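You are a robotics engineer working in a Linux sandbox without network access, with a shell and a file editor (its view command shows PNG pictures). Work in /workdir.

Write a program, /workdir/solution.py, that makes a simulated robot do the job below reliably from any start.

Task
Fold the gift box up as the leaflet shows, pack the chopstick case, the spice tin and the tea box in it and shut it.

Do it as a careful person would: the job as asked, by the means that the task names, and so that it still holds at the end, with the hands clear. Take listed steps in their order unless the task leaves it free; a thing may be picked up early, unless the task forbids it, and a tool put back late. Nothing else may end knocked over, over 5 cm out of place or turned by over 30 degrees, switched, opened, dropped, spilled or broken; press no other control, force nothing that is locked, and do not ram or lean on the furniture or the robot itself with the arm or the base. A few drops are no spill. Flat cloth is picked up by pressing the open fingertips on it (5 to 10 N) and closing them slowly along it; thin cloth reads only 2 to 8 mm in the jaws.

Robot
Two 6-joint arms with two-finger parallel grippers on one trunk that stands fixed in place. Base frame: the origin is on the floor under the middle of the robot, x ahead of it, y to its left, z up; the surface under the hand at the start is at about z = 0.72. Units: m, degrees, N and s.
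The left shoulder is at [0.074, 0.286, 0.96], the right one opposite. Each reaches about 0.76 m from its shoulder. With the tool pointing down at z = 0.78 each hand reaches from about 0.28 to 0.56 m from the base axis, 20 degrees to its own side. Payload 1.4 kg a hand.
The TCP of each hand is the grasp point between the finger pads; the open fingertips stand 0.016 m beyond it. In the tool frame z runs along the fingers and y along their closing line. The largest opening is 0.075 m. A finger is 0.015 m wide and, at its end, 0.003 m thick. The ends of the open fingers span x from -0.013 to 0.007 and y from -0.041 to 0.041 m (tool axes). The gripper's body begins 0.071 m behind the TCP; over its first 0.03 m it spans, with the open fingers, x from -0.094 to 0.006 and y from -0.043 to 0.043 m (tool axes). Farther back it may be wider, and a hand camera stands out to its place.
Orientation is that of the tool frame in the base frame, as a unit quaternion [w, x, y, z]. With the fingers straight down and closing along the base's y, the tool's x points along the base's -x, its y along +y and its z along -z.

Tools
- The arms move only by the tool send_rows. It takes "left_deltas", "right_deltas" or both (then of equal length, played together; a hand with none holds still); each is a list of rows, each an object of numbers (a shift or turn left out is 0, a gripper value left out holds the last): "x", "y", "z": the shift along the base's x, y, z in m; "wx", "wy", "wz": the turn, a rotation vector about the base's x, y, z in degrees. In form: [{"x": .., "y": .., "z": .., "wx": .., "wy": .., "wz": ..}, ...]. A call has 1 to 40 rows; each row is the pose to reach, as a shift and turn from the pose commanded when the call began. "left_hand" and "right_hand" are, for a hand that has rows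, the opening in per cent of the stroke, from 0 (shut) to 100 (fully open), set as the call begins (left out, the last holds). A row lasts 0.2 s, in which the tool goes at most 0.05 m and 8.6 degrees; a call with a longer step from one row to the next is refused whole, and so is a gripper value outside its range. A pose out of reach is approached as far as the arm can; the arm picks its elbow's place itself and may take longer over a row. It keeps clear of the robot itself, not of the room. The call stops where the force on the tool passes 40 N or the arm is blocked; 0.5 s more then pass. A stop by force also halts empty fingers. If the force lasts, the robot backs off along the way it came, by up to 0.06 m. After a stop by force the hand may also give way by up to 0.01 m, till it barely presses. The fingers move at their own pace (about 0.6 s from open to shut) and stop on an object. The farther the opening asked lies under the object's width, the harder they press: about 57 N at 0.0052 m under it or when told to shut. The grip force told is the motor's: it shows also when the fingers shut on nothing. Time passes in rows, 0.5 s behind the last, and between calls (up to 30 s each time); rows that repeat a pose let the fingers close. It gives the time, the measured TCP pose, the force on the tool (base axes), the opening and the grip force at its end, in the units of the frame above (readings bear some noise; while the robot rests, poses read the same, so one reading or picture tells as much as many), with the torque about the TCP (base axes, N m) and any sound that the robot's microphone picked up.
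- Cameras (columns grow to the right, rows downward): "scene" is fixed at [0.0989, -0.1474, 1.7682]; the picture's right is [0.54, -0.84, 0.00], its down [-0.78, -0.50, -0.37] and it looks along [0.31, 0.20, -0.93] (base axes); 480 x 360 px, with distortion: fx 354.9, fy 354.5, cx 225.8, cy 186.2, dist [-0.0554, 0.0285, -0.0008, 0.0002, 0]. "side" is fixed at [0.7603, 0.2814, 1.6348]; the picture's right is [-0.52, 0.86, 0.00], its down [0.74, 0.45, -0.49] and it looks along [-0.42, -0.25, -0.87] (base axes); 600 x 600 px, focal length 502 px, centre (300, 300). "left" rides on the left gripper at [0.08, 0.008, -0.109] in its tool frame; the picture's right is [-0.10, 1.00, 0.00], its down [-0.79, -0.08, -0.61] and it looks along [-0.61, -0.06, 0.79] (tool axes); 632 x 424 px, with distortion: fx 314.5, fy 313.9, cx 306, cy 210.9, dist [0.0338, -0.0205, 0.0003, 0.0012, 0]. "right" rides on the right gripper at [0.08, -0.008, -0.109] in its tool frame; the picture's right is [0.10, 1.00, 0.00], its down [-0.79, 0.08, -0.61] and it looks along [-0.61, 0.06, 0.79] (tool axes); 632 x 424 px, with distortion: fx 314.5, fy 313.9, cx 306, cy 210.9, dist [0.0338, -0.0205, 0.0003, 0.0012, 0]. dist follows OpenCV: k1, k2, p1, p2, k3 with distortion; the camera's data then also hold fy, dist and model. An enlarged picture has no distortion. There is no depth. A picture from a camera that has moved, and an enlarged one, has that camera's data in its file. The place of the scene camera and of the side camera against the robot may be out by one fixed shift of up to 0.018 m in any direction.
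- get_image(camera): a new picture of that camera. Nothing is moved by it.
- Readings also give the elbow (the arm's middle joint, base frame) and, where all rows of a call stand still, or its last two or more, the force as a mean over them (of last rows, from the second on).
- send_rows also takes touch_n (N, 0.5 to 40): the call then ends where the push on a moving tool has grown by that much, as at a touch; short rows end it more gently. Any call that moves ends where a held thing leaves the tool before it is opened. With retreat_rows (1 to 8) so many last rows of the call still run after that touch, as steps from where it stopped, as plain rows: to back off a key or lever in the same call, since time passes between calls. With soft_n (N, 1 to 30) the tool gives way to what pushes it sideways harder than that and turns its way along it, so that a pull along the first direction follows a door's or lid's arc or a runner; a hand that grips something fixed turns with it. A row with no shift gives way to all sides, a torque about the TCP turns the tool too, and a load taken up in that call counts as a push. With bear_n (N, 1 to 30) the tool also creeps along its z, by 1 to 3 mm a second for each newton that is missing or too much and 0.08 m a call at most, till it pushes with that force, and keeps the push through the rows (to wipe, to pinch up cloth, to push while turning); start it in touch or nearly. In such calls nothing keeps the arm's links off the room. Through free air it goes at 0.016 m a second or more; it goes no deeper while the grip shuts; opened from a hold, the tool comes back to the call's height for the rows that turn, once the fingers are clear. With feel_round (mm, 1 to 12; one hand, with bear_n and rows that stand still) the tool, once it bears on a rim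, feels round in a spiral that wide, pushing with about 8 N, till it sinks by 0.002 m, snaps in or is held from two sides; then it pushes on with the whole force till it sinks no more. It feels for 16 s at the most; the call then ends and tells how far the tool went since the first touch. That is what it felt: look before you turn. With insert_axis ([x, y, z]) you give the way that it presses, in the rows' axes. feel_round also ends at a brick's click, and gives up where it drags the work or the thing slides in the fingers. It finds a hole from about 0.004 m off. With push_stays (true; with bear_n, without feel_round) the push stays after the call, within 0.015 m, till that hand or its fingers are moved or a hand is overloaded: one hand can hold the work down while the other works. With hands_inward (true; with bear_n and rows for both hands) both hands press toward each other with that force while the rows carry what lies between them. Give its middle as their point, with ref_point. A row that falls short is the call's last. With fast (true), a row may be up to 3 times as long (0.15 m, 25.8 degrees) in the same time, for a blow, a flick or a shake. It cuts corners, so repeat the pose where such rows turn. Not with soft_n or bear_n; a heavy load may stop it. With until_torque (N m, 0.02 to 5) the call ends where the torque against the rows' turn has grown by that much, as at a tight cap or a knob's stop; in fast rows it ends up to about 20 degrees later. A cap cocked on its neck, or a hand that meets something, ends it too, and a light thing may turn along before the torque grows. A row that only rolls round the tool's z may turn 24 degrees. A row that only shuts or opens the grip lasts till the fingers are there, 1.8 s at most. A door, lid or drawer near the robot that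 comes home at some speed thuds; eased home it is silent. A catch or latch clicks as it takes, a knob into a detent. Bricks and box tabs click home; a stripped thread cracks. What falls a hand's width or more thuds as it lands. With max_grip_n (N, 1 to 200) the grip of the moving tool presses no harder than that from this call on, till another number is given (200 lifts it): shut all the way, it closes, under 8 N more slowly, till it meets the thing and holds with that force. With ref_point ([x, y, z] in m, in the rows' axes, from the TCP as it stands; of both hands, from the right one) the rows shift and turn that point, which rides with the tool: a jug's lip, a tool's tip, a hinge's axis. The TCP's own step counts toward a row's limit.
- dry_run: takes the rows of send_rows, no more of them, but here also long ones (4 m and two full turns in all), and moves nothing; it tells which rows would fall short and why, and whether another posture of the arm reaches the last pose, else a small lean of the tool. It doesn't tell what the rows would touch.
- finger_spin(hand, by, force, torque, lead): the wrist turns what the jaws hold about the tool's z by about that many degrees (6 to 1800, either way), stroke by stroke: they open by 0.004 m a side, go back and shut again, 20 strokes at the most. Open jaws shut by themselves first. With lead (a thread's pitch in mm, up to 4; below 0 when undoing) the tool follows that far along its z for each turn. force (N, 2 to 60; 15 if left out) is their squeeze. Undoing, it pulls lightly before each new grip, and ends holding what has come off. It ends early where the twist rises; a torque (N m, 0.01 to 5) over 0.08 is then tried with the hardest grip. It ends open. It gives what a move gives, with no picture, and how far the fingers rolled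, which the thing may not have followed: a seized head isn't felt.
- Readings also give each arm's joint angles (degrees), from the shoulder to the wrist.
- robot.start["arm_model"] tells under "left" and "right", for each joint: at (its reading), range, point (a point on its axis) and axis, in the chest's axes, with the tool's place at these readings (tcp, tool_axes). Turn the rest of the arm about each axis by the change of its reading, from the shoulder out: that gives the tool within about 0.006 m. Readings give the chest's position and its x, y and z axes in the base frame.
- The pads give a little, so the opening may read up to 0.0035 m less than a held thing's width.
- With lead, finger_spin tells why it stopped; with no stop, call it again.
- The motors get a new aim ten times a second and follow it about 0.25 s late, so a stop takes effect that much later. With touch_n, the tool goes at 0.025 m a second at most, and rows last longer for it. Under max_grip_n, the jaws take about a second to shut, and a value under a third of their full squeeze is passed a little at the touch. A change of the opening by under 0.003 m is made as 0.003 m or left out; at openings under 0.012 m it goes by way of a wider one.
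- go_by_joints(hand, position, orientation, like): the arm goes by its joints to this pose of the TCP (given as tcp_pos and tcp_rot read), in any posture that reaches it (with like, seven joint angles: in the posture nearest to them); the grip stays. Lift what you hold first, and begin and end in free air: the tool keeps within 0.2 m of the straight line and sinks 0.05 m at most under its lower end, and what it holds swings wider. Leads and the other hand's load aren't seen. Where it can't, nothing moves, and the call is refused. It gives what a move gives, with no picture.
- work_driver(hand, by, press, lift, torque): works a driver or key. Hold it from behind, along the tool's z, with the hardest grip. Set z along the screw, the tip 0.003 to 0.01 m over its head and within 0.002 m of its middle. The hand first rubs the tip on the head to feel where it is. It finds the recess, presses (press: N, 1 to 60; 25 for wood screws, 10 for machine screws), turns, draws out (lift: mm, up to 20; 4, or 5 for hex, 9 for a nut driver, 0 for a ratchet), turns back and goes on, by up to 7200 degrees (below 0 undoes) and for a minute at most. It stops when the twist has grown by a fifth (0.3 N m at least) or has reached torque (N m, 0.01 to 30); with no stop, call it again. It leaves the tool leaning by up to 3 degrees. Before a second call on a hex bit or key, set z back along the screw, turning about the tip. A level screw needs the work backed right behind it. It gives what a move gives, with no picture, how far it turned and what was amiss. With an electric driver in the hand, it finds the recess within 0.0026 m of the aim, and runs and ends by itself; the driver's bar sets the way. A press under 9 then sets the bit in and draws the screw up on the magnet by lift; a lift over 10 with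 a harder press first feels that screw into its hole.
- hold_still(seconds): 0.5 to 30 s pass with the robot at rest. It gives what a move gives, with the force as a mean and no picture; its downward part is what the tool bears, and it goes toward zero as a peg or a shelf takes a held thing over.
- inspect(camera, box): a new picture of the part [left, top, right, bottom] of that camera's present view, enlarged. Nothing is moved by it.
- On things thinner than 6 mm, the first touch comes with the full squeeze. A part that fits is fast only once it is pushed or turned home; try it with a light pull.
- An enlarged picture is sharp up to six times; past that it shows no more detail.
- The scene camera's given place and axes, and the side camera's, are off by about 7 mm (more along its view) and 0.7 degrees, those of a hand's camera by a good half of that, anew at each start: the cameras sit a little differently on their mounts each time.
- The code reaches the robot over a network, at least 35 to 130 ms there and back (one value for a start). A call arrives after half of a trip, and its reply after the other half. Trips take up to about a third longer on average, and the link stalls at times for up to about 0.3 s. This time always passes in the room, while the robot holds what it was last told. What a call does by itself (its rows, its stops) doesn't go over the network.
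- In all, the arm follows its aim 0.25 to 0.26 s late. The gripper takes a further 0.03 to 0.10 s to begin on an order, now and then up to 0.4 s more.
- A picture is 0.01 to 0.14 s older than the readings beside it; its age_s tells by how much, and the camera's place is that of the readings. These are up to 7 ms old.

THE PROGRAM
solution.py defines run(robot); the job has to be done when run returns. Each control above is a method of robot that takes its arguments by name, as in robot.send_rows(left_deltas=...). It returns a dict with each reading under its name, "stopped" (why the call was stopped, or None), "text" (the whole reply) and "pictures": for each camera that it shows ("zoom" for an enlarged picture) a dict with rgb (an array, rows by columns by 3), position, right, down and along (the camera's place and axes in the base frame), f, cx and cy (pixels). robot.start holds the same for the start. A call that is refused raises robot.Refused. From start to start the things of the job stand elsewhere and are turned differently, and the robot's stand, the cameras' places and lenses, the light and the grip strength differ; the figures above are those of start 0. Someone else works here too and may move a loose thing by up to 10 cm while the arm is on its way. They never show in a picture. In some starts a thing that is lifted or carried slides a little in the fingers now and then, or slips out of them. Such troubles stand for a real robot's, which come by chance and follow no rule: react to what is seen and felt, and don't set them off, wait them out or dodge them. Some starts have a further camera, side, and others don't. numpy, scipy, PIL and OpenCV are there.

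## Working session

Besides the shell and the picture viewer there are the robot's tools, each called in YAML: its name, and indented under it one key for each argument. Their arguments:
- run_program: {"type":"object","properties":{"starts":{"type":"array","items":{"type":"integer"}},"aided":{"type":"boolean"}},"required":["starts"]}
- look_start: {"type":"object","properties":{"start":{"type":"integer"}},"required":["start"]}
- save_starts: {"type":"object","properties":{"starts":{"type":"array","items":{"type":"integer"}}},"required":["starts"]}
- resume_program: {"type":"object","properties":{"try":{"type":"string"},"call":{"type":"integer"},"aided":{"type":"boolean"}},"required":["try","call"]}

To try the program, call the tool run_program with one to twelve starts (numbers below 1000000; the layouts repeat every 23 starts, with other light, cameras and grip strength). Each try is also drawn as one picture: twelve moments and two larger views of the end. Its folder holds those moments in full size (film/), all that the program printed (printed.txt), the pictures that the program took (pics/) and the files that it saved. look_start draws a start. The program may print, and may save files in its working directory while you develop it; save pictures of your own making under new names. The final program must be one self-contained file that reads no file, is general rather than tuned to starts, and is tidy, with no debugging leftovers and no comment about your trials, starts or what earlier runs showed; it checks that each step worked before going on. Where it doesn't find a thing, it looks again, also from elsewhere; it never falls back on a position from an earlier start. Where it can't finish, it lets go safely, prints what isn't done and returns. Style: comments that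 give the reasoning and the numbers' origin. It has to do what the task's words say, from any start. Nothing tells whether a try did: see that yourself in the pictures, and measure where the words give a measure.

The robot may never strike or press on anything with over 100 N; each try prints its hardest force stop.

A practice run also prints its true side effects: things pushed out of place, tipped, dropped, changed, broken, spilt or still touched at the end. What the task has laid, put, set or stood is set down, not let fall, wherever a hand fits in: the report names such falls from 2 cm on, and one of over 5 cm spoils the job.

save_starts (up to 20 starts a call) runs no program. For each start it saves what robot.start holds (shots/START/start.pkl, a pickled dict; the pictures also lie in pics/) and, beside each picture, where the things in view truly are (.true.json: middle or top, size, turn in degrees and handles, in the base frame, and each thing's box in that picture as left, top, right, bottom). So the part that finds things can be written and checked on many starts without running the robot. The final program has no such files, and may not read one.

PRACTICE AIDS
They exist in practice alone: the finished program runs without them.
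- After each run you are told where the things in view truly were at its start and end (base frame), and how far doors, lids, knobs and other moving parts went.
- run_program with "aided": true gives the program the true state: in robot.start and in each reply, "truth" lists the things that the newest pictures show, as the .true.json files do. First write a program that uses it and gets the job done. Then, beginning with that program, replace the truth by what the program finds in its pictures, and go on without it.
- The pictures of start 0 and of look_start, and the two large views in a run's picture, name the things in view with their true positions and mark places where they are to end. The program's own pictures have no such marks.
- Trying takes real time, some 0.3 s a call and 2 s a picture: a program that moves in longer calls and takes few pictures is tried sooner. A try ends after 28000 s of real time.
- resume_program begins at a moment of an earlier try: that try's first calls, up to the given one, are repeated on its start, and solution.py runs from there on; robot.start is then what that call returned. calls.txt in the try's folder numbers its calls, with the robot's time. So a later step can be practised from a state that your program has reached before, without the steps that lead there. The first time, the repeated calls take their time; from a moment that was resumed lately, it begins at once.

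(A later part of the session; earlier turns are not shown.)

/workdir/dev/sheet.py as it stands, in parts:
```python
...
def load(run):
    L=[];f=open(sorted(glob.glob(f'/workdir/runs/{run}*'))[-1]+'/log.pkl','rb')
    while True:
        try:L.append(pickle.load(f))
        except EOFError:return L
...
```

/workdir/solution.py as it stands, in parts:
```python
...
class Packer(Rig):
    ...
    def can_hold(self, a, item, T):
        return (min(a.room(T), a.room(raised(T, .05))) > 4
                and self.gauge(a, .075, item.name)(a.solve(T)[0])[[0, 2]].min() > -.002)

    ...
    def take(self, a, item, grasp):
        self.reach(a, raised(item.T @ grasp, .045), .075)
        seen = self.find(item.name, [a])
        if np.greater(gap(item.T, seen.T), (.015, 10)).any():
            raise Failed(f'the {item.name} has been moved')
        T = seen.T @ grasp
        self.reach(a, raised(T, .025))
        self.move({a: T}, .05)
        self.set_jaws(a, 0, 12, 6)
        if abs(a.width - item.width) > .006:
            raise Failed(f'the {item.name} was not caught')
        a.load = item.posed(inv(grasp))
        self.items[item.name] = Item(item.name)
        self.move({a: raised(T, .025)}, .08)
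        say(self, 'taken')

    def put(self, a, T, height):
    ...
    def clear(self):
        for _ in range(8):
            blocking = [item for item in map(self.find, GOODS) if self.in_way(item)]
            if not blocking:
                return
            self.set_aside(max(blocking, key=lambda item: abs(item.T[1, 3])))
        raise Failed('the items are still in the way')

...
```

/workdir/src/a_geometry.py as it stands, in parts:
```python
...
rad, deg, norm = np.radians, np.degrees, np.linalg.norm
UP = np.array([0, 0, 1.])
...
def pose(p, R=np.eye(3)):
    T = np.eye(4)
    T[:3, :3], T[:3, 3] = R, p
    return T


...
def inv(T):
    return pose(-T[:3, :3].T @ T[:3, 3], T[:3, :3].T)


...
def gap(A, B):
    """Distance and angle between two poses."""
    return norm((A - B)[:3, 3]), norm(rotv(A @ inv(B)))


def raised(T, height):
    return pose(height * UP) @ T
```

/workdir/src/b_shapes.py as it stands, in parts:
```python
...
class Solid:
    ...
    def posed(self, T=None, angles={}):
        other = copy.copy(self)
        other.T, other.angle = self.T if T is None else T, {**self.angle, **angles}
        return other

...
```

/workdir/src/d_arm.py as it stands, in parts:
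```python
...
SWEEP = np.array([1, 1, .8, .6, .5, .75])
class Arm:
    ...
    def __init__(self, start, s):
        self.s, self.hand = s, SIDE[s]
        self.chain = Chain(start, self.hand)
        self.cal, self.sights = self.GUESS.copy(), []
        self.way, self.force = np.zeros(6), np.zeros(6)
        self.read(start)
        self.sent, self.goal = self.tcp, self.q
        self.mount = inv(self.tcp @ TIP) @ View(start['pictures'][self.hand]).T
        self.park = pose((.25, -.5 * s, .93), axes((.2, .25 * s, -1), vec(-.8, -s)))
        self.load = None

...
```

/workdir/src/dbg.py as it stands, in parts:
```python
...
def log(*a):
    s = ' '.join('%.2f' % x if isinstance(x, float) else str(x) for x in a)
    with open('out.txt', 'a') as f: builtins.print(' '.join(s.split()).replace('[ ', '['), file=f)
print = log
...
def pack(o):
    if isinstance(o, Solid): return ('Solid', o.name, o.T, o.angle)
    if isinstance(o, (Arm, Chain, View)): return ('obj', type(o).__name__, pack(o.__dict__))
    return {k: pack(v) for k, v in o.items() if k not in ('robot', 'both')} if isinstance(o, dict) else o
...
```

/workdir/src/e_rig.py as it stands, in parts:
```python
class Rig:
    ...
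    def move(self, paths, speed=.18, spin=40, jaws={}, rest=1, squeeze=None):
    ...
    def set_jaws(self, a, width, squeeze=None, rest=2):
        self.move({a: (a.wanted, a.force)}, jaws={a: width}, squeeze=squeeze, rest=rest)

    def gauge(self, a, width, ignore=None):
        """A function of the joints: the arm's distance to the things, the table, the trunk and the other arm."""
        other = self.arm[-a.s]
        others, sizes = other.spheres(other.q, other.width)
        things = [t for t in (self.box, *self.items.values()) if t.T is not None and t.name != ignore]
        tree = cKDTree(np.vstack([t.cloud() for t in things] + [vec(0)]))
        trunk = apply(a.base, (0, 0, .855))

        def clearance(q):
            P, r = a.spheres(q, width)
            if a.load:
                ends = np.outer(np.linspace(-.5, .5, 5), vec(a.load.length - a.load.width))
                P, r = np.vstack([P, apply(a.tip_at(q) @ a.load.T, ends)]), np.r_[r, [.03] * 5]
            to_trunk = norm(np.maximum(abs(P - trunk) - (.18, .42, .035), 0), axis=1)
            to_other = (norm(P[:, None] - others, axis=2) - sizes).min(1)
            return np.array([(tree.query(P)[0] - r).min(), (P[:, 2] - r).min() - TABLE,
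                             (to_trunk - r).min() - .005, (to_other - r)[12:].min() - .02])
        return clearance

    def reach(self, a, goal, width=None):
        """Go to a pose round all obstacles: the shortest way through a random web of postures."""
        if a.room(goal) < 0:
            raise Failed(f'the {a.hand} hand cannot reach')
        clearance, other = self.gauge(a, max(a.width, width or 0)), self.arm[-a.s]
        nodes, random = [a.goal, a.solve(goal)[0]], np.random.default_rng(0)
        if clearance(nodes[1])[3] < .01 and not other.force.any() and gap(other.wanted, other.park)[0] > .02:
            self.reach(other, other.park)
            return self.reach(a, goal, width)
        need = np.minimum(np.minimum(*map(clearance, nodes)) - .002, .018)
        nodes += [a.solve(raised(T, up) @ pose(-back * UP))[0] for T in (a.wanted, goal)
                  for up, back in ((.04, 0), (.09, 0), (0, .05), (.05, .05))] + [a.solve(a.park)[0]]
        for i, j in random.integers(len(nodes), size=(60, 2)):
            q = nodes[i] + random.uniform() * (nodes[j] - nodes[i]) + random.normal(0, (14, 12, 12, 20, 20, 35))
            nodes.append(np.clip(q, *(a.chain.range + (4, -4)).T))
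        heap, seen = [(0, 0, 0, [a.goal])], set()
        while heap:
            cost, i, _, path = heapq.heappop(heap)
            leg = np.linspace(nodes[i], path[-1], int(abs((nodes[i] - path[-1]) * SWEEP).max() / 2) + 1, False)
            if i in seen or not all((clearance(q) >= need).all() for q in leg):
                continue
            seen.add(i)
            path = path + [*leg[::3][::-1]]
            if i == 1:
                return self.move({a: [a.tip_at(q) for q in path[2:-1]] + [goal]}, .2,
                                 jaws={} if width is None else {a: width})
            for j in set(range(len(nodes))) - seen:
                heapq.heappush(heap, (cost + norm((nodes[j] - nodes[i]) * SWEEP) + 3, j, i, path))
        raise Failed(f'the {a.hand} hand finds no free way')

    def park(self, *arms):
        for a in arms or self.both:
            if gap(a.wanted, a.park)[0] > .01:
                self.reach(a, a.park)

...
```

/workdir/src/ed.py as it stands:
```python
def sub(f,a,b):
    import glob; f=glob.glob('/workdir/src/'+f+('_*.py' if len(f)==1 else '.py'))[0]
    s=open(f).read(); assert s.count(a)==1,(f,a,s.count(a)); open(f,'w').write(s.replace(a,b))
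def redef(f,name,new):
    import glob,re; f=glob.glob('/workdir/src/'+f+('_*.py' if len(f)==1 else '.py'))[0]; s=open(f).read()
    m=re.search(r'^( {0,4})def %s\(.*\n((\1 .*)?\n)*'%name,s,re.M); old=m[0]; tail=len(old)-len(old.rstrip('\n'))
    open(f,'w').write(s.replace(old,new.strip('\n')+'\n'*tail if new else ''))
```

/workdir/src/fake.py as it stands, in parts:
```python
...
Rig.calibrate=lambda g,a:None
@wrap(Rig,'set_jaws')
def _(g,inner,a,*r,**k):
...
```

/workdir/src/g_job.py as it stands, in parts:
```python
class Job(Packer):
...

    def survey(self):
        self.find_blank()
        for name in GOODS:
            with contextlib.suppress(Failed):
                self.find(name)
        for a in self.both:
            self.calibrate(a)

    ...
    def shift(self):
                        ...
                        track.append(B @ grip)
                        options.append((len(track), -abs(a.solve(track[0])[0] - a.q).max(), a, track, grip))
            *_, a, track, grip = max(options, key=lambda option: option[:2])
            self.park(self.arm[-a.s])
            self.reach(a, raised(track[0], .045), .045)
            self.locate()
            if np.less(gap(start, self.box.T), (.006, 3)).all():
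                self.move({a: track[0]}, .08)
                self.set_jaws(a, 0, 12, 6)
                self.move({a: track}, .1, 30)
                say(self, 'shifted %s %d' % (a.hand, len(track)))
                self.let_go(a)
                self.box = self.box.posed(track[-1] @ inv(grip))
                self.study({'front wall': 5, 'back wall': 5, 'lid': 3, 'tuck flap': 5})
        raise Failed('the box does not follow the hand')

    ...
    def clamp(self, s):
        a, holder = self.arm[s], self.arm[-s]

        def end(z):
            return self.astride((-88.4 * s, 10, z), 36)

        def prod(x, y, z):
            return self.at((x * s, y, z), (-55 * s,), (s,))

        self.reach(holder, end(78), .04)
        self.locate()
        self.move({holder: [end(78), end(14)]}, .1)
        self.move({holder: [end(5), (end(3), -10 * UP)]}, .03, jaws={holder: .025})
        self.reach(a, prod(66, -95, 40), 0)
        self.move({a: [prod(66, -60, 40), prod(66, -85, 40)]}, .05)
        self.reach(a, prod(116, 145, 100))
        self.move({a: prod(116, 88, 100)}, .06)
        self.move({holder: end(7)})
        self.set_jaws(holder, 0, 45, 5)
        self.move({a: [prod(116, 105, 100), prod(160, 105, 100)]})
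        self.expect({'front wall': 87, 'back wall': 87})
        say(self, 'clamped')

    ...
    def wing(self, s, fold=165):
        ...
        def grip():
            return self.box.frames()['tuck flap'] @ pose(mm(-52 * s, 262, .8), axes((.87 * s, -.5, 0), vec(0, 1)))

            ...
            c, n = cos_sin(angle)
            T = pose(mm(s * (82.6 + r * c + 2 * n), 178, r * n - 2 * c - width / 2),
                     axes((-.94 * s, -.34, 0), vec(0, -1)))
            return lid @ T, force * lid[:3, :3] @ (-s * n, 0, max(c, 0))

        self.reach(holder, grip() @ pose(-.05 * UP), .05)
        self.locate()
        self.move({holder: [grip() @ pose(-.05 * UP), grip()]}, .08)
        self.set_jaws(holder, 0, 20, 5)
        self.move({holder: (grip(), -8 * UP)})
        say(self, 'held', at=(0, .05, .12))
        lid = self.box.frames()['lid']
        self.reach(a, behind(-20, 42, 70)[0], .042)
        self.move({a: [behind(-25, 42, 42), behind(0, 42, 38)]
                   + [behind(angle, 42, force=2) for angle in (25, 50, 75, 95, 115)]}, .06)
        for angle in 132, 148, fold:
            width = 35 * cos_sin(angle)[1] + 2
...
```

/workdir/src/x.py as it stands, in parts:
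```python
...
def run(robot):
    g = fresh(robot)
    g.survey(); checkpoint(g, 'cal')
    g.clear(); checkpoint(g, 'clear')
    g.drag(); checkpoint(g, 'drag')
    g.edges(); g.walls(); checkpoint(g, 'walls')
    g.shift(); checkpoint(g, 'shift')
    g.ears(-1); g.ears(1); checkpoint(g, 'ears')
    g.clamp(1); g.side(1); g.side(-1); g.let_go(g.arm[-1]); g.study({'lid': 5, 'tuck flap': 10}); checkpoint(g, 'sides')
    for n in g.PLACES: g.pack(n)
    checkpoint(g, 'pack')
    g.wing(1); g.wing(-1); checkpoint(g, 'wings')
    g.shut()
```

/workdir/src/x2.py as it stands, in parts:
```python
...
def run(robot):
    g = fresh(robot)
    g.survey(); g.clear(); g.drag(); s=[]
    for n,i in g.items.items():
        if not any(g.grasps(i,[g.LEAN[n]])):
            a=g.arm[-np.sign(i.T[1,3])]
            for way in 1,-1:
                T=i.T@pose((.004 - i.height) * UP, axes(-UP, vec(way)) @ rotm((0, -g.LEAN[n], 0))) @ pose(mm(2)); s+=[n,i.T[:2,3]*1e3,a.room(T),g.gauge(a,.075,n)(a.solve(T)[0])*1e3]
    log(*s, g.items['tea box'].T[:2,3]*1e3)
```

run_program:
  starts: [0,4,8,17,21]
  aided: true

```text
start 0: the program ran to its end; ended at 104 s after 55 calls; force stops 0; side effects: gb sticks is still touched; picture: runs/069_start0/film.png
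truly, at the start (base frame, m): gift box middle [0.45, -0.078, 0.721], turned 14.0 degrees; chopstick case middle [0.241, 0.301, 0.728], turned 122.0 degrees; gift box inside top [0.449, -0.075, 0.722], turned 14.0 degrees; spice tin middle [0.323, -0.272, 0.729], turned -18.0 degrees; tea box middle [0.417, -0.412, 0.729], turned -19.0 degrees; gift box left lid wing middle [0.306, 0.066, 0.721], turned to 0.0 degrees (shut 90.0, open 0.0); gift box left back ear middle [0.32, -0.022, 0.721], turned to 0.0 degrees (shut 90.0, open 0.0); gift box lid middle [0.409, 0.09, 0.721], turned to -0.0 degrees (shut 90.0, open 0.0); gift box left front ear middle [0.36, -0.188, 0.721], turned to -0.0 degrees (shut 90.0, open 0.0); gift box left wall top middle [0.299, -0.115, 0.721], turned to 0.0 degrees (shut 90.0, open 0.0); gift box left outer wall middle [0.331, -0.107, 0.721], turned to -0.0 degrees (shut 90.0, open 0.0); gift box back wall middle [0.429, 0.006, 0.721], turned to -0.0 degrees (shut 90.0, open 0.0); gift box left inner wall middle [0.267, -0.123, 0.721], turned to 0.0 degrees (shut 90.0, open 0.0); gift box tuck flap middle [0.389, 0.17, 0.721], turned to -0.0 degrees (shut 90.0, open 0.0); gift box front wall middle [0.471, -0.163, 0.721], turned to 0.0 degrees (shut 90.0, open 0.0); gift box right lid wing middle [0.512, 0.116, 0.721], turned to 0.0 degrees (shut 90.0, open 0.0)
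truly, at the end (base frame, m): gift box middle [0.45, -0.078, 0.721], turned 14.0 degrees; chopstick case middle [0.241, 0.301, 0.728], turned 122.0 degrees; gift box inside top [0.449, -0.075, 0.722], turned 14.0 degrees; spice tin middle [0.323, -0.272, 0.729], turned -18.0 degrees; tea box middle [0.417, -0.412, 0.729], turned -19.0 degrees; gift box tuck flap middle [0.389, 0.17, 0.721], turned to -0.0 degrees (shut 90.0, open 0.0); gift box left lid wing middle [0.306, 0.066, 0.721], turned to 0.0 degrees (shut 90.0, open 0.0); gift box lid middle [0.409, 0.09, 0.721], turned to -0.0 degrees (shut 90.0, open 0.0); gift box right lid wing middle [0.512, 0.116, 0.721], turned to 0.0 degrees (shut 90.0, open 0.0); gift box left back ear middle [0.32, -0.022, 0.721], turned to 0.0 degrees (shut 90.0, open 0.0); gift box back wall middle [0.429, 0.006, 0.721], turned to -0.0 degrees (shut 90.0, open 0.0); gift box right back ear middle [0.54, 0.031, 0.721], turned to 0.0 degrees (shut 90.0, open 0.0); gift box left front ear middle [0.36, -0.188, 0.721], turned to -0.0 degrees (shut 90.0, open 0.0); gift box left outer wall middle [0.331, -0.107, 0.721], turned to -0.0 degrees (shut 90.0, open 0.0); gift box left wall top middle [0.299, -0.115, 0.721], turned to 0.0 degrees (shut 90.0, open 0.0); gift box left inner wall middle [0.267, -0.123, 0.721], turned to 0.0 degrees (shut 90.0, open 0.0)
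truly, parts that move: gift box left lid wing turns from 90 (shut) to 0 (open) degrees: 0 at the start, 0 to 0 on the way, 0 at the end; gift box left back ear turns from 90 (shut) to 0 (open) degrees: 0 at the start, 0 to 0 on the way, 0 at the end; gift box lid turns from 90 (shut) to 0 (open) degrees: -0 at the start, -0 to -0 on the way, -0 at the end; gift box left front ear turns from 90 (shut) to 0 (open) degrees: -0 at the start, -0 to -0 on the way, -0 at the end; gift box left wall top turns from 90 (shut) to 0 (open) degrees: 0 at the start, 0 to 0 on the way, 0 at the end; gift box left outer wall turns from 90 (shut) to 0 (open) degrees: -0 at the start, -0 to -0 on the way, -0 at the end; gift box back wall turns from 90 (shut) to 0 (open) degrees: -0 at the start, -0 to -0 on the way, -0 at the end; gift box left inner wall turns from 90 (shut) to 0 (open) degrees: 0 at the start, 0 to 0 on the way, 0 at the end

start 4: the program ran to its end; ended at 92 s after 54 calls; force stops 0; side effects: gb sticks is still touched; picture: runs/069_start4/film.png
truly, at the start (base frame, m): gift box middle [0.332, 0.069, 0.721], turned -90.0 degrees; chopstick case middle [0.431, 0.337, 0.728], turned 170.0 degrees; gift box inside top [0.336, 0.069, 0.722], turned -90.0 degrees; spice tin middle [0.288, -0.252, 0.729], turned 9.0 degrees; tea box middle [0.471, -0.228, 0.729], turned 17.0 degrees; gift box right inner wall middle [0.332, -0.119, 0.721], turned to 0.0 degrees (shut 90.0, open 0.0); gift box right wall top middle [0.332, -0.087, 0.721], turned to 0.0 degrees (shut 90.0, open 0.0); gift box right outer wall middle [0.332, -0.053, 0.721], turned to -0.0 degrees (shut 90.0, open 0.0); gift box left outer wall middle [0.333, 0.191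, 0.721], turned to -0.0 degrees (shut 90.0, open 0.0); gift box left back ear middle [0.418, 0.182, 0.721], turned to 0.0 degrees (shut 90.0, open 0.0); gift box back wall middle [0.419, 0.068, 0.721], turned to -0.0 degrees (shut 90.0, open 0.0); gift box right front ear middle [0.247, -0.044, 0.721], turned to -0.0 degrees (shut 90.0, open 0.0); gift box left wall top middle [0.333, 0.224, 0.721], turned to 0.0 degrees (shut 90.0, open 0.0); gift box right back ear middle [0.417, -0.045, 0.721], turned to 0.0 degrees (shut 90.0, open 0.0); gift box left front ear middle [0.247, 0.182, 0.721], turned to -0.0 degrees (shut 90.0, open 0.0); gift box front wall middle [0.246, 0.069, 0.721], turned to 0.0 degrees (shut 90.0, open 0.0)
truly, at the end (base frame, m): gift box middle [0.332, 0.069, 0.721], turned -90.0 degrees; chopstick case middle [0.431, 0.337, 0.728], turned 170.0 degrees; gift box inside top [0.336, 0.069, 0.722], turned -90.0 degrees; spice tin middle [0.288, -0.252, 0.729], turned 9.0 degrees; tea box middle [0.471, -0.228, 0.729], turned 17.0 degrees; gift box left inner wall middle [0.333, 0.257, 0.721], turned to 0.0 degrees (shut 90.0, open 0.0); gift box left wall top middle [0.333, 0.224, 0.721], turned to 0.0 degrees (shut 90.0, open 0.0); gift box left back ear middle [0.418, 0.182, 0.721], turned to 0.0 degrees (shut 90.0, open 0.0); gift box left outer wall middle [0.333, 0.191, 0.721], turned to -0.0 degrees (shut 90.0, open 0.0); gift box left lid wing middle [0.507, 0.174, 0.721], turned to 0.0 degrees (shut 90.0, open 0.0); gift box left front ear middle [0.247, 0.182, 0.721], turned to -0.0 degrees (shut 90.0, open 0.0); gift box back wall middle [0.419, 0.068, 0.721], turned to -0.0 degrees (shut 90.0, open 0.0); gift box lid middle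 [0.505, 0.068, 0.721], turned to -0.0 degrees (shut 90.0, open 0.0); gift box tuck flap middle [0.588, 0.068, 0.721], turned to -0.0 degrees (shut 90.0, open 0.0); gift box front wall middle [0.246, 0.069, 0.721], turned to 0.0 degrees (shut 90.0, open 0.0); gift box right back ear middle [0.417, -0.045, 0.721], turned to 0.0 degrees (shut 90.0, open 0.0)
truly, parts that move: gift box right inner wall turns from 90 (shut) to 0 (open) degrees: 0 at the start, 0 to 0 on the way, 0 at the end; gift box right wall top turns from 90 (shut) to 0 (open) degrees: 0 at the start, 0 to 0 on the way, 0 at the end; gift box right outer wall turns from 90 (shut) to 0 (open) degrees: -0 at the start, -0 to -0 on the way, -0 at the end; gift box left outer wall turns from 90 (shut) to 0 (open) degrees: -0 at the start, -0 to -0 on the way, -0 at the end; gift box left back ear turns from 90 (shut) to 0 (open) degrees: 0 at the start, 0 to 0 on the way, 0 at the end; gift box back wall turns from 90 (shut) to 0 (open) degrees: -0 at the start, -0 to -0 on the way, -0 at the end; gift box right front ear turns from 90 (shut) to 0 (open) degrees: -0 at the start, -0 to -0 on the way, -0 at the end; gift box left wall top turns from 90 (shut) to 0 (open) degrees: 0 at the start, 0 to 0 on the way, 0 at the end

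start 8: the program ran to its end; ended at 90 s after 51 calls; force stops 0; side effects: none; picture: runs/069_start8/film.png
truly, at the start (base frame, m): gift box middle [0.478, 0.076, 0.721], turned -72.0 degrees; chopstick case middle [0.542, 0.48, 0.728], turned -37.0 degrees; gift box inside top [0.482, 0.078, 0.722], turned -72.0 degrees; spice tin middle [0.408, -0.256, 0.729], turned -64.0 degrees; tea box middle [0.666, -0.179, 0.729], turned 104.0 degrees; gift box right front ear middle [0.431, -0.057, 0.721], turned to -0.0 degrees (shut 90.0, open 0.0); gift box front wall middle [0.395, 0.05, 0.721], turned to 0.0 degrees (shut 90.0, open 0.0); gift box right outer wall middle [0.515, -0.04, 0.721], turned to -0.0 degrees (shut 90.0, open 0.0); gift box right wall top middle [0.525, -0.072, 0.721], turned to 0.0 degrees (shut 90.0, open 0.0); gift box right inner wall middle [0.535, -0.103, 0.721], turned to 0.0 degrees (shut 90.0, open 0.0); gift box left front ear middle [0.363, 0.159, 0.721], turned to -0.0 degrees (shut 90.0, open 0.0); gift box left wall top middle [0.431, 0.225, 0.721], turned to 0.0 degrees (shut 90.0, open 0.0); gift box left inner wall middle [0.421, 0.256, 0.721], turned to 0.0 degrees (shut 90.0, open 0.0); gift box left outer wall middle [0.441, 0.193, 0.721], turned to -0.0 degrees (shut 90.0, open 0.0); gift box right back ear middle [0.594, -0.006, 0.721], turned to 0.0 degrees (shut 90.0, open 0.0); gift box back wall middle [0.561, 0.103, 0.721], turned to -0.0 degrees (shut 90.0, open 0.0)
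truly, at the end (base frame, m): gift box middle [0.478, 0.076, 0.721], turned -72.0 degrees; chopstick case middle [0.542, 0.48, 0.728], turned -37.0 degrees; gift box inside top [0.482, 0.078, 0.722], turned -72.0 degrees; spice tin middle [0.359, -0.202, 0.729], turned -64.0 degrees; tea box middle [0.666, -0.179, 0.729], turned 104.0 degrees; gift box right front ear middle [0.431, -0.057, 0.721], turned to -0.0 degrees (shut 90.0, open 0.0); gift box right inner wall middle [0.535, -0.103, 0.721], turned to 0.0 degrees (shut 90.0, open 0.0); gift box right wall top middle [0.525, -0.072, 0.721], turned to 0.0 degrees (shut 90.0, open 0.0); gift box right outer wall middle [0.515, -0.04, 0.721], turned to -0.0 degrees (shut 90.0, open 0.0); gift box front wall middle [0.395, 0.05, 0.721], turned to 0.0 degrees (shut 90.0, open 0.0); gift box right back ear middle [0.594, -0.006, 0.721], turned to 0.0 degrees (shut 90.0, open 0.0); gift box left inner wall middle [0.421, 0.256, 0.721], turned to 0.0 degrees (shut 90.0, open 0.0); gift box back wall middle [0.561, 0.103, 0.721], turned to -0.0 degrees (shut 90.0, open 0.0); gift box right lid wing middle [0.676, 0.028, 0.721], turned to 0.0 degrees (shut 90.0, open 0.0); gift box left wall top middle [0.431, 0.225, 0.721], turned to 0.0 degrees (shut 90.0, open 0.0); gift box left front ear middle [0.363, 0.159, 0.721], turned to -0.0 degrees (shut 90.0, open 0.0)
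truly, parts that move: gift box right front ear turns from 90 (shut) to 0 (open) degrees: -0 at the start, -0 to -0 on the way, -0 at the end; gift box front wall turns from 90 (shut) to 0 (open) degrees: 0 at the start, 0 to 0 on the way, 0 at the end; gift box right outer wall turns from 90 (shut) to 0 (open) degrees: -0 at the start, -0 to -0 on the way, -0 at the end; gift box right wall top turns from 90 (shut) to 0 (open) degrees: 0 at the start, 0 to 0 on the way, 0 at the end; gift box right inner wall turns from 90 (shut) to 0 (open) degrees: 0 at the start, 0 to 0 on the way, 0 at the end; gift box left front ear turns from 90 (shut) to 0 (open) degrees: -0 at the start, -0 to -0 on the way, -0 at the end; gift box left wall top turns from 90 (shut) to 0 (open) degrees: 0 at the start, 0 to 0 on the way, 0 at the end; gift box left inner wall turns from 90 (shut) to 0 (open) degrees: 0 at the start, 0 to 0 on the way, 0 at the end

start 17: the program ran to its end; ended at 110 s after 72 calls; force stops 0; side effects: gb sticks is still touched; picture: runs/069_start17/film.png
truly, at the start (base frame, m): gift box middle [0.356, -0.08, 0.721], turned -104.0 degrees; chopstick case middle [0.443, 0.253, 0.728], turned 35.0 degrees; gift box inside top [0.36, -0.081, 0.722], turned -104.0 degrees; spice tin middle [0.333, -0.368, 0.729], turned 173.0 degrees; tea box middle [0.506, -0.264, 0.731], turned 145.0 degrees; gift box left front ear middle [0.301, 0.05, 0.721], turned to -0.0 degrees (shut 90.0, open 0.0); gift box right inner wall middle [0.311, -0.263, 0.721], turned to 0.0 degrees (shut 90.0, open 0.0); gift box left wall top middle [0.394, 0.071, 0.721], turned to 0.0 degrees (shut 90.0, open 0.0); gift box left outer wall middle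 [0.386, 0.039, 0.721], turned to -0.0 degrees (shut 90.0, open 0.0); gift box left inner wall middle [0.402, 0.103, 0.721], turned to 0.0 degrees (shut 90.0, open 0.0); gift box right wall top middle [0.319, -0.231, 0.721], turned to 0.0 degrees (shut 90.0, open 0.0); gift box right back ear middle [0.412, -0.21, 0.721], turned to 0.0 degrees (shut 90.0, open 0.0); gift box right outer wall middle [0.327, -0.198, 0.721], turned to 0.0 degrees (shut 90.0, open 0.0); gift box front wall middle [0.272, -0.059, 0.721], turned to 0.0 degrees (shut 90.0, open 0.0); gift box left back ear middle [0.466, 0.009, 0.721], turned to 0.0 degrees (shut 90.0, open 0.0); gift box right lid wing middle [0.5, -0.224, 0.721], turned to -0.0 degrees (shut 90.0, open 0.0)
truly, at the end (base frame, m): gift box middle [0.356, -0.08, 0.721], turned -104.0 degrees; chopstick case middle [0.443, 0.253, 0.728], turned 35.0 degrees; gift box inside top [0.36, -0.081, 0.722], turned -104.0 degrees; spice tin middle [0.333, -0.368, 0.729], turned 173.0 degrees; tea box middle [0.524, -0.368, 0.729], turned -180.0 degrees; gift box left inner wall middle [0.402, 0.102, 0.721], turned to 0.0 degrees (shut 90.0, open 0.0); gift box left wall top middle [0.394, 0.071, 0.721], turned to 0.0 degrees (shut 90.0, open 0.0); gift box left outer wall middle [0.386, 0.038, 0.721], turned to 0.0 degrees (shut 90.0, open 0.0); gift box left front ear middle [0.301, 0.05, 0.721], turned to 0.0 degrees (shut 90.0, open 0.0); gift box left back ear middle [0.467, 0.009, 0.721], turned to 0.0 degrees (shut 90.0, open 0.0); gift box left lid wing middle [0.551, -0.019, 0.721], turned to 0.0 degrees (shut 90.0, open 0.0); gift box right inner wall middle [0.311, -0.263, 0.721], turned to 0.0 degrees (shut 90.0,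 open 0.0); gift box front wall middle [0.272, -0.059, 0.721], turned to 0.0 degrees (shut 90.0, open 0.0); gift box back wall middle [0.441, -0.101, 0.721], turned to -0.0 degrees (shut 90.0, open 0.0); gift box right wall top middle [0.319, -0.231, 0.721], turned to 0.0 degrees (shut 90.0, open 0.0); gift box lid middle [0.524, -0.122, 0.721], turned to 0.0 degrees (shut 90.0, open 0.0)
truly, parts that move: gift box left front ear turns from 90 (shut) to 0 (open) degrees: -0 at the start, -0 to -0 on the way, 0 at the end; gift box right inner wall turns from 90 (shut) to 0 (open) degrees: 0 at the start, 0 to 0 on the way, 0 at the end; gift box left wall top turns from 90 (shut) to 0 (open) degrees: 0 at the start, 0 to 0 on the way, 0 at the end; gift box left outer wall turns from 90 (shut) to 0 (open) degrees: -0 at the start, -0 to -0 on the way, 0 at the end; gift box left inner wall turns from 90 (shut) to 0 (open) degrees: 0 at the start, 0 to 0 on the way, 0 at the end; gift box right wall top turns from 90 (shut) to 0 (open) degrees: 0 at the start, 0 to 0 on the way, 0 at the end; gift box right back ear turns from 90 (shut) to 0 (open) degrees: 0 at the start, 0 to 0 on the way, 0 at the end; gift box right outer wall turns from 90 (shut) to 0 (open) degrees: 0 at the start, 0 to 0 on the way, -0 at the end

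start 21: the program ran to its end; ended at 96 s after 54 calls; force stops 0; side effects: gb sticks is still touched; picture: runs/069_start21/film.png
truly, at the start (base frame, m): gift box middle [0.54, 0.059, 0.721], turned 128.0 degrees; chopstick case middle [0.501, 0.291, 0.728], turned -93.0 degrees; gift box inside top [0.536, 0.057, 0.722], turned 128.0 degrees; spice tin middle [0.696, -0.336, 0.729], turned -138.0 degrees; tea box middle [0.465, -0.262, 0.729], turned 93.0 degrees; gift box right back ear middle [0.403, 0.097, 0.721], turned to 0.0 degrees (shut 90.0, open 0.0); gift box right lid wing middle [0.337, 0.037, 0.721], turned to 0.0 degrees (shut 90.0, open 0.0); gift box right inner wall middle [0.425, 0.208, 0.721], turned to 0.0 degrees (shut 90.0, open 0.0); gift box right wall top middle [0.445, 0.182, 0.721], turned to 0.0 degrees (shut 90.0, open 0.0); gift box right outer wall middle [0.465, 0.156, 0.721], turned to -0.0 degrees (shut 90.0, open 0.0); gift box lid middle [0.403, -0.046, 0.721], turned to -0.0 degrees (shut 90.0, open 0.0); gift box back wall middle [0.471, 0.006, 0.721], turned to -0.0 degrees (shut 90.0, open 0.0); gift box tuck flap middle [0.337, -0.097, 0.721], turned to -0.0 degrees (shut 90.0, open 0.0); gift box right front ear middle [0.538, 0.201, 0.721], turned to -0.0 degrees (shut 90.0, open 0.0); gift box front wall middle [0.608, 0.112, 0.721], turned to 0.0 degrees (shut 90.0, open 0.0); gift box left lid wing middle [0.467, -0.131, 0.721], turned to 0.0 degrees (shut 90.0, open 0.0)
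truly, at the end (base frame, m): gift box middle [0.54, 0.059, 0.721], turned 128.0 degrees; chopstick case middle [0.501, 0.291, 0.728], turned -93.0 degrees; gift box inside top [0.536, 0.057, 0.722], turned 128.0 degrees; spice tin middle [0.696, -0.336, 0.729], turned -138.0 degrees; tea box middle [0.465, -0.262, 0.729], turned 93.0 degrees; gift box right front ear middle [0.538, 0.201, 0.721], turned to -0.0 degrees (shut 90.0, open 0.0); gift box right inner wall middle [0.425, 0.208, 0.721], turned to 0.0 degrees (shut 90.0, open 0.0); gift box right wall top middle [0.445, 0.182, 0.721], turned to 0.0 degrees (shut 90.0, open 0.0); gift box right outer wall middle [0.465, 0.156, 0.721], turned to -0.0 degrees (shut 90.0, open 0.0); gift box front wall middle [0.608, 0.112, 0.721], turned to 0.0 degrees (shut 90.0, open 0.0); gift box right back ear middle [0.403, 0.097, 0.721], turned to 0.0 degrees (shut 90.0, open 0.0); gift box back wall middle [0.471, 0.006, 0.721], turned to -0.0 degrees (shut 90.0, open 0.0); gift box right lid wing middle [0.337, 0.037, 0.721], turned to 0.0 degrees (shut 90.0, open 0.0); gift box left front ear middle [0.676, 0.022, 0.721], turned to -0.0 degrees (shut 90.0, open 0.0); gift box left outer wall middle [0.614, -0.037, 0.721], turned to -0.0 degrees (shut 90.0, open 0.0); gift box lid middle [0.403, -0.046, 0.721], turned to -0.0 degrees (shut 90.0, open 0.0)
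truly, parts that move: gift box right back ear turns from 90 (shut) to 0 (open) degrees: 0 at the start, 0 to 0 on the way, 0 at the end; gift box right lid wing turns from 90 (shut) to 0 (open) degrees: 0 at the start, 0 to 0 on the way, 0 at the end; gift box right inner wall turns from 90 (shut) to 0 (open) degrees: 0 at the start, 0 to 0 on the way, 0 at the end; gift box right wall top turns from 90 (shut) to 0 (open) degrees: 0 at the start, 0 to 0 on the way, 0 at the end; gift box right outer wall turns from 90 (shut) to 0 (open) degrees: -0 at the start, -0 to -0 on the way, -0 at the end; gift box lid turns from 90 (shut) to 0 (open) degrees: -0 at the start, -0 to -0 on the way, -0 at the end; gift box back wall turns from 90 (shut) to 0 (open) degrees: -0 at the start, -0 to -0 on the way, -0 at the end; gift box tuck flap turns from 90 (shut) to 0 (open) degrees: -0 at the start, -0 to -0 on the way, -0 at the end
```

```bash
cd /workdir; for s in 0 4 8 17; do echo == $s; tail -3 runs/069_start$s/out.txt | cut -c1-200; done; grep -h "taken\|put \|over " runs/069_start17/out.txt; tail -2 runs/069_start4/calls.txt | cut -c1-200
```

```text
== 0
#49 spot tea box 0.7530599 37 0.51 [1. 2. 1.]
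#52 spot chopstick case 0.88003093 91 0.76 [-0. 2. 0.]
[('run', 1345), ('clear', 870), ('set_aside', 860), ('take', 802)] Failed('the chopstick case was not caught')
== 4
#48 spot tea box 0.73546666 49 0.66 [-1. 0. -2.]
#51 spot chopstick case 0.461101 89 0.74 [-0. 1. -1.]
[('run', 1345), ('clear', 870), ('set_aside', 860), ('take', 802)] Failed('the chopstick case was not caught')
== 8
#48 spot tea box 0.7465788 50 0.70 [3. 1. 0.]
#51 spot spice tin 0.3614913 29 0.51 [-1. 1. 0.]
[('run', 1345), ('clear', 870), ('set_aside', 860), ('take', 796)] Failed('the spice tin has been moved')
== 17
#66 spot tea box 0.78095186 45 0.63 [-0. -2. 0.]
#69 spot chopstick case 0.68727964 86 0.71 [-1. 0. 1.]
[('run', 1345), ('clear', 870), ('set_aside', 860), ('take', 802)] Failed('the chopstick case was not caught')
#55 taken R [140 189 29] e[-2 3 1] w45
#57 over R [240 231 29] e[1 1 0] w45 | | box 356 -80 -104
#61 put R [239 229 1] e[0 -1 -1] w54 | | box 356 -80 -104
53 89.7 s send_rows
54 91.6 s send_rows
```

```bash
cd /workdir/src && python3 - <<'EOF'
from ed import *
sub('e',"    def gauge(self","""    def grip(self, a, squeeze):
        \"\"\"Shut the jaws, and wait till they stand.\"\"\"
        for _ in range(8):
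            width = a.width
            self.set_jaws(a, 0, squeeze)
            if a.width > width - .0005:
                return

    def gauge(self""")
sub('e',"""        need = np.minimum(np.minimum(*map(clearance, nodes)) - .002, .018)
""","""        ends = [(q, clearance(q) - .003) for q in nodes]

        def free(q):
            need = np.min([least + max(0, norm((q - end) * SWEEP) - 4) / 1e3 for end, least in ends], 0)
            return (clearance(q) >= np.minimum(need, .018)).all()

""")
sub('e',"not all((clearance(q) >= need).all() for q in leg)","not all(map(free, leg))")
sub('f',"self.set_jaws(a, 0, 12, 6)","self.grip(a, 12)\n        log('width', a.width * 1e3)")
sub('f',"raised(item.T @ grasp, .045), .075)","raised(item.T @ grasp, .045), item.width + .028)")
sub('f',"self.gauge(a, .075, item.name)","self.gauge(a, item.width + .028, item.name)")
sub('f',"a.load = item.posed(inv(grasp))","a.load, a.source = item.posed(inv(grasp)), T")
sub('d',"self.load = None","self.load = self.source = None")
sub('g',"self.set_jaws(a, 0, 12, 6)","self.grip(a, 12)")
sub('g',"self.set_jaws(holder, 0, 45, 5)","self.grip(holder, 45)")
sub('g',"self.set_jaws(holder, 0, 20, 5)","self.grip(holder, 20)")
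sub('g',"    def survey(self):","""    def withdraw(self):
        for a in self.both:
            if gap(a.wanted, a.park)[0] > .01:
                self.move({a: a.tip})
                if a.load and a.width > a.load.width - .006:
                    self.put(a, a.source, .025)
                a.load = None
                self.set_jaws(a, a.width + .012)
                with contextlib.suppress(Failed):
                    self.move({a: raised(a.wanted, .03) @ pose(-.03 * UP)}, .08)
        self.park()

    def attempt(self, step, *arguments):
        for tries_left in 3, 2, 1, 0:
            try:
                return step(*arguments)
            except Failed as reason:
                print(f'{step.__name__}: {reason}')
                self.withdraw()
                if not tries_left:
                    raise

    def survey(self):""")
sub('x',"g.clear();","g.attempt(g.clear);")
sub('x',"g.pack(n)","g.attempt(g.pack, n)")
sub('dbg',"isinstance(x, float)","isinstance(x, (float, np.floating))")
sub('fake',"'set_jaws'","'grip'")
EOF
./b; ./f 0
```

```text
[('run', 1381), ('clear', 884), ('set_aside', 874), ('take', 816)] Failed('the chopstick case was not caught') cpu 2 /tmp/f0Traceback (most recent call last):
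  File "<stdin>", line 51, in <module>
  File "/workdir/src/ed.py", line 2, in sub
    import glob; f=glob.glob('/workdir/src/'+f+('_*.py' if len(f)==1 else '.py'))[0]
                   ~~~~~~~~~~~~~~~~~~~~~~~~~~~~~~~~~~~~~~~~~~~~~~~~~~~~~~~~~~~~~~^^^
IndexError: list index out of range
```

run_program:
  starts: [4,8]
  aided: true

```text
start 4: the program ran to its end; ended at 818 s after 487 calls; force stops 0; side effects: none; picture: runs/070_start4/film.png
truly, at the start (base frame, m): gift box middle [0.332, 0.069, 0.721], turned -90.0 degrees; chopstick case middle [0.431, 0.337, 0.728], turned 170.0 degrees; gift box inside top [0.336, 0.069, 0.722], turned -90.0 degrees; spice tin middle [0.288, -0.252, 0.729], turned 9.0 degrees; tea box middle [0.471, -0.228, 0.729], turned 17.0 degrees; gift box right inner wall middle [0.332, -0.119, 0.721], turned to 0.0 degrees (shut 90.0, open 0.0); gift box right wall top middle [0.332, -0.087, 0.721], turned to 0.0 degrees (shut 90.0, open 0.0); gift box right outer wall middle [0.332, -0.053, 0.721], turned to -0.0 degrees (shut 90.0, open 0.0); gift box left outer wall middle [0.333, 0.191, 0.721], turned to -0.0 degrees (shut 90.0, open 0.0); gift box left back ear middle [0.418, 0.182, 0.721], turned to 0.0 degrees (shut 90.0, open 0.0); gift box back wall middle [0.419, 0.068, 0.721], turned to -0.0 degrees (shut 90.0, open 0.0); gift box right front ear middle [0.247, -0.044, 0.721], turned to -0.0 degrees (shut 90.0, open 0.0); gift box left wall top middle [0.333, 0.224, 0.721], turned to 0.0 degrees (shut 90.0, open 0.0); gift box right back ear middle [0.417, -0.045, 0.721], turned to 0.0 degrees (shut 90.0, open 0.0); gift box left front ear middle [0.247, 0.182, 0.721], turned to -0.0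 degrees (shut 90.0, open 0.0); gift box front wall middle [0.246, 0.069, 0.721], turned to 0.0 degrees (shut 90.0, open 0.0)
truly, at the end (base frame, m): gift box middle [0.413, -0.008, 0.721], turned -95.0 degrees; chopstick case middle [0.417, -0.008, 0.748], turned 85.0 degrees; spice tin middle [0.417, 0.023, 0.731], turned -5.0 degrees; tea box middle [0.409, -0.038, 0.731], turned -4.0 degrees
truly, parts that move: gift box right inner wall turns from 90 (shut) to 0 (open) degrees: 0 at the start, 0 to 111.3 on the way, 90.5 at the end; gift box right wall top turns from 90 (shut) to 0 (open) degrees: 0 at the start, -0.2 to 93.5 on the way, 88.8 at the end; gift box right outer wall turns from 90 (shut) to 0 (open) degrees: -0 at the start, -0 to 90.4 on the way, 89.6 at the end; gift box left outer wall turns from 90 (shut) to 0 (open) degrees: -0 at the start, -0 to 90.4 on the way, 89.6 at the end; gift box left back ear turns from 90 (shut) to 0 (open) degrees: 0 at the start, -4.2 to 156 on the way, 89.5 at the end; gift box back wall turns from 90 (shut) to 0 (open) degrees: -0 at the start, -0 to 141.1 on the way, 91 at the end; gift box right front ear turns from 90 (shut) to 0 (open) degrees: -0 at the start, -13.8 to 155 on the way, 89.5 at the end; gift box left wall top turns from 90 (shut) to 0 (open) degrees: 0 at the start, 0 to 92.8 on the way, 87.8 at the end

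start 8: the program ran to its end; ended at 475 s after 265 calls; force stops 0; side effects: gift box left front ear is still touched; picture: runs/070_start8/film.png
truly, at the start (base frame, m): gift box middle [0.478, 0.076, 0.721], turned -72.0 degrees; chopstick case middle [0.542, 0.48, 0.728], turned -37.0 degrees; gift box inside top [0.482, 0.078, 0.722], turned -72.0 degrees; spice tin middle [0.408, -0.256, 0.729], turned -64.0 degrees; tea box middle [0.666, -0.179, 0.729], turned 104.0 degrees; gift box right front ear middle [0.431, -0.057, 0.721], turned to -0.0 degrees (shut 90.0, open 0.0); gift box front wall middle [0.395, 0.05, 0.721], turned to 0.0 degrees (shut 90.0, open 0.0); gift box right outer wall middle [0.515, -0.04, 0.721], turned to -0.0 degrees (shut 90.0, open 0.0); gift box right wall top middle [0.525, -0.072, 0.721], turned to 0.0 degrees (shut 90.0, open 0.0); gift box right inner wall middle [0.535, -0.103, 0.721], turned to 0.0 degrees (shut 90.0, open 0.0); gift box left front ear middle [0.363, 0.159, 0.721], turned to -0.0 degrees (shut 90.0, open 0.0); gift box left wall top middle [0.431, 0.225, 0.721], turned to 0.0 degrees (shut 90.0, open 0.0); gift box left inner wall middle [0.421, 0.256, 0.721], turned to 0.0 degrees (shut 90.0, open 0.0); gift box left outer wall middle [0.441, 0.193, 0.721], turned to -0.0 degrees (shut 90.0, open 0.0); gift box right back ear middle [0.594, -0.006, 0.721], turned to 0.0 degrees (shut 90.0, open 0.0); gift box back wall middle [0.561, 0.103, 0.721], turned to -0.0 degrees (shut 90.0, open 0.0)
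truly, at the end (base frame, m): gift box middle [0.423, -0.002, 0.722], turned -90.0 degrees; chopstick case middle [0.542, 0.48, 0.728], turned -37.0 degrees; gift box inside top [0.427, -0.002, 0.722], turned -90.0 degrees; spice tin middle [0.39, -0.371, 0.729], turned 0.0 degrees; tea box middle [0.591, -0.311, 0.729], turned 103.0 degrees; gift box left front ear middle [0.392, 0.087, 0.75], turned to 88.6 degrees (shut 90.0, open 0.0); gift box left outer wall middle [0.422, 0.12, 0.721], turned to 0.2 degrees (shut 90.0, open 0.0); gift box left wall top middle [0.422, 0.153, 0.721], turned to 0.3 degrees (shut 90.0, open 0.0); gift box right lid wing middle [0.513, -0.107, 0.81], turned to 1.5 degrees (shut 90.0, open 0.0); gift box left back ear middle [0.502, 0.112, 0.737], turned to 0.0 degrees (shut 90.0, open 0.0); gift box left inner wall middle [0.422, 0.186, 0.722], turned to 0.0 degrees (shut 90.0, open 0.0); gift box front wall middle [0.368, -0.002, 0.752], turned to 91.1 degrees (shut 90.0, open 0.0); gift box right back ear middle [0.504, -0.115, 0.737], turned to -1.4 degrees (shut 90.0, open 0.0); gift box left lid wing middle [0.513, 0.105, 0.809], turned to -1.1 degrees (shut 90.0, open 0.0); gift box back wall middle [0.505, -0.001, 0.739], turned to 34.4 degrees (shut 90.0, open 0.0); gift box lid middle [0.514, -0.001, 0.808], turned to 73.4 degrees (shut 90.0, open 0.0)
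truly, parts that move: gift box right front ear turns from 90 (shut) to 0 (open) degrees: -0 at the start, -43.2 to 157.4 on the way, 89.1 at the end; gift box front wall turns from 90 (shut) to 0 (open) degrees: 0 at the start, 0 to 156.5 on the way, 91.1 at the end; gift box right outer wall turns from 90 (shut) to 0 (open) degrees: -0 at the start, -0 to 0.1 on the way, 0.1 at the end; gift box right wall top turns from 90 (shut) to 0 (open) degrees: 0 at the start, 0 to 0 on the way, -0 at the end; gift box right inner wall turns from 90 (shut) to 0 (open) degrees: 0 at the start, 0 to 0 on the way, -0 at the end; gift box left front ear turns from 90 (shut) to 0 (open) degrees: -0 at the start, -43.2 to 157.7 on the way, 88.6 at the end; gift box left wall top turns from 90 (shut) to 0 (open) degrees: 0 at the start, 0 to 0.3 on the way, 0.3 at the end; gift box left inner wall turns from 90 (shut) to 0 (open) degrees: 0 at the start, 0 to 0 on the way, 0 at the end
```

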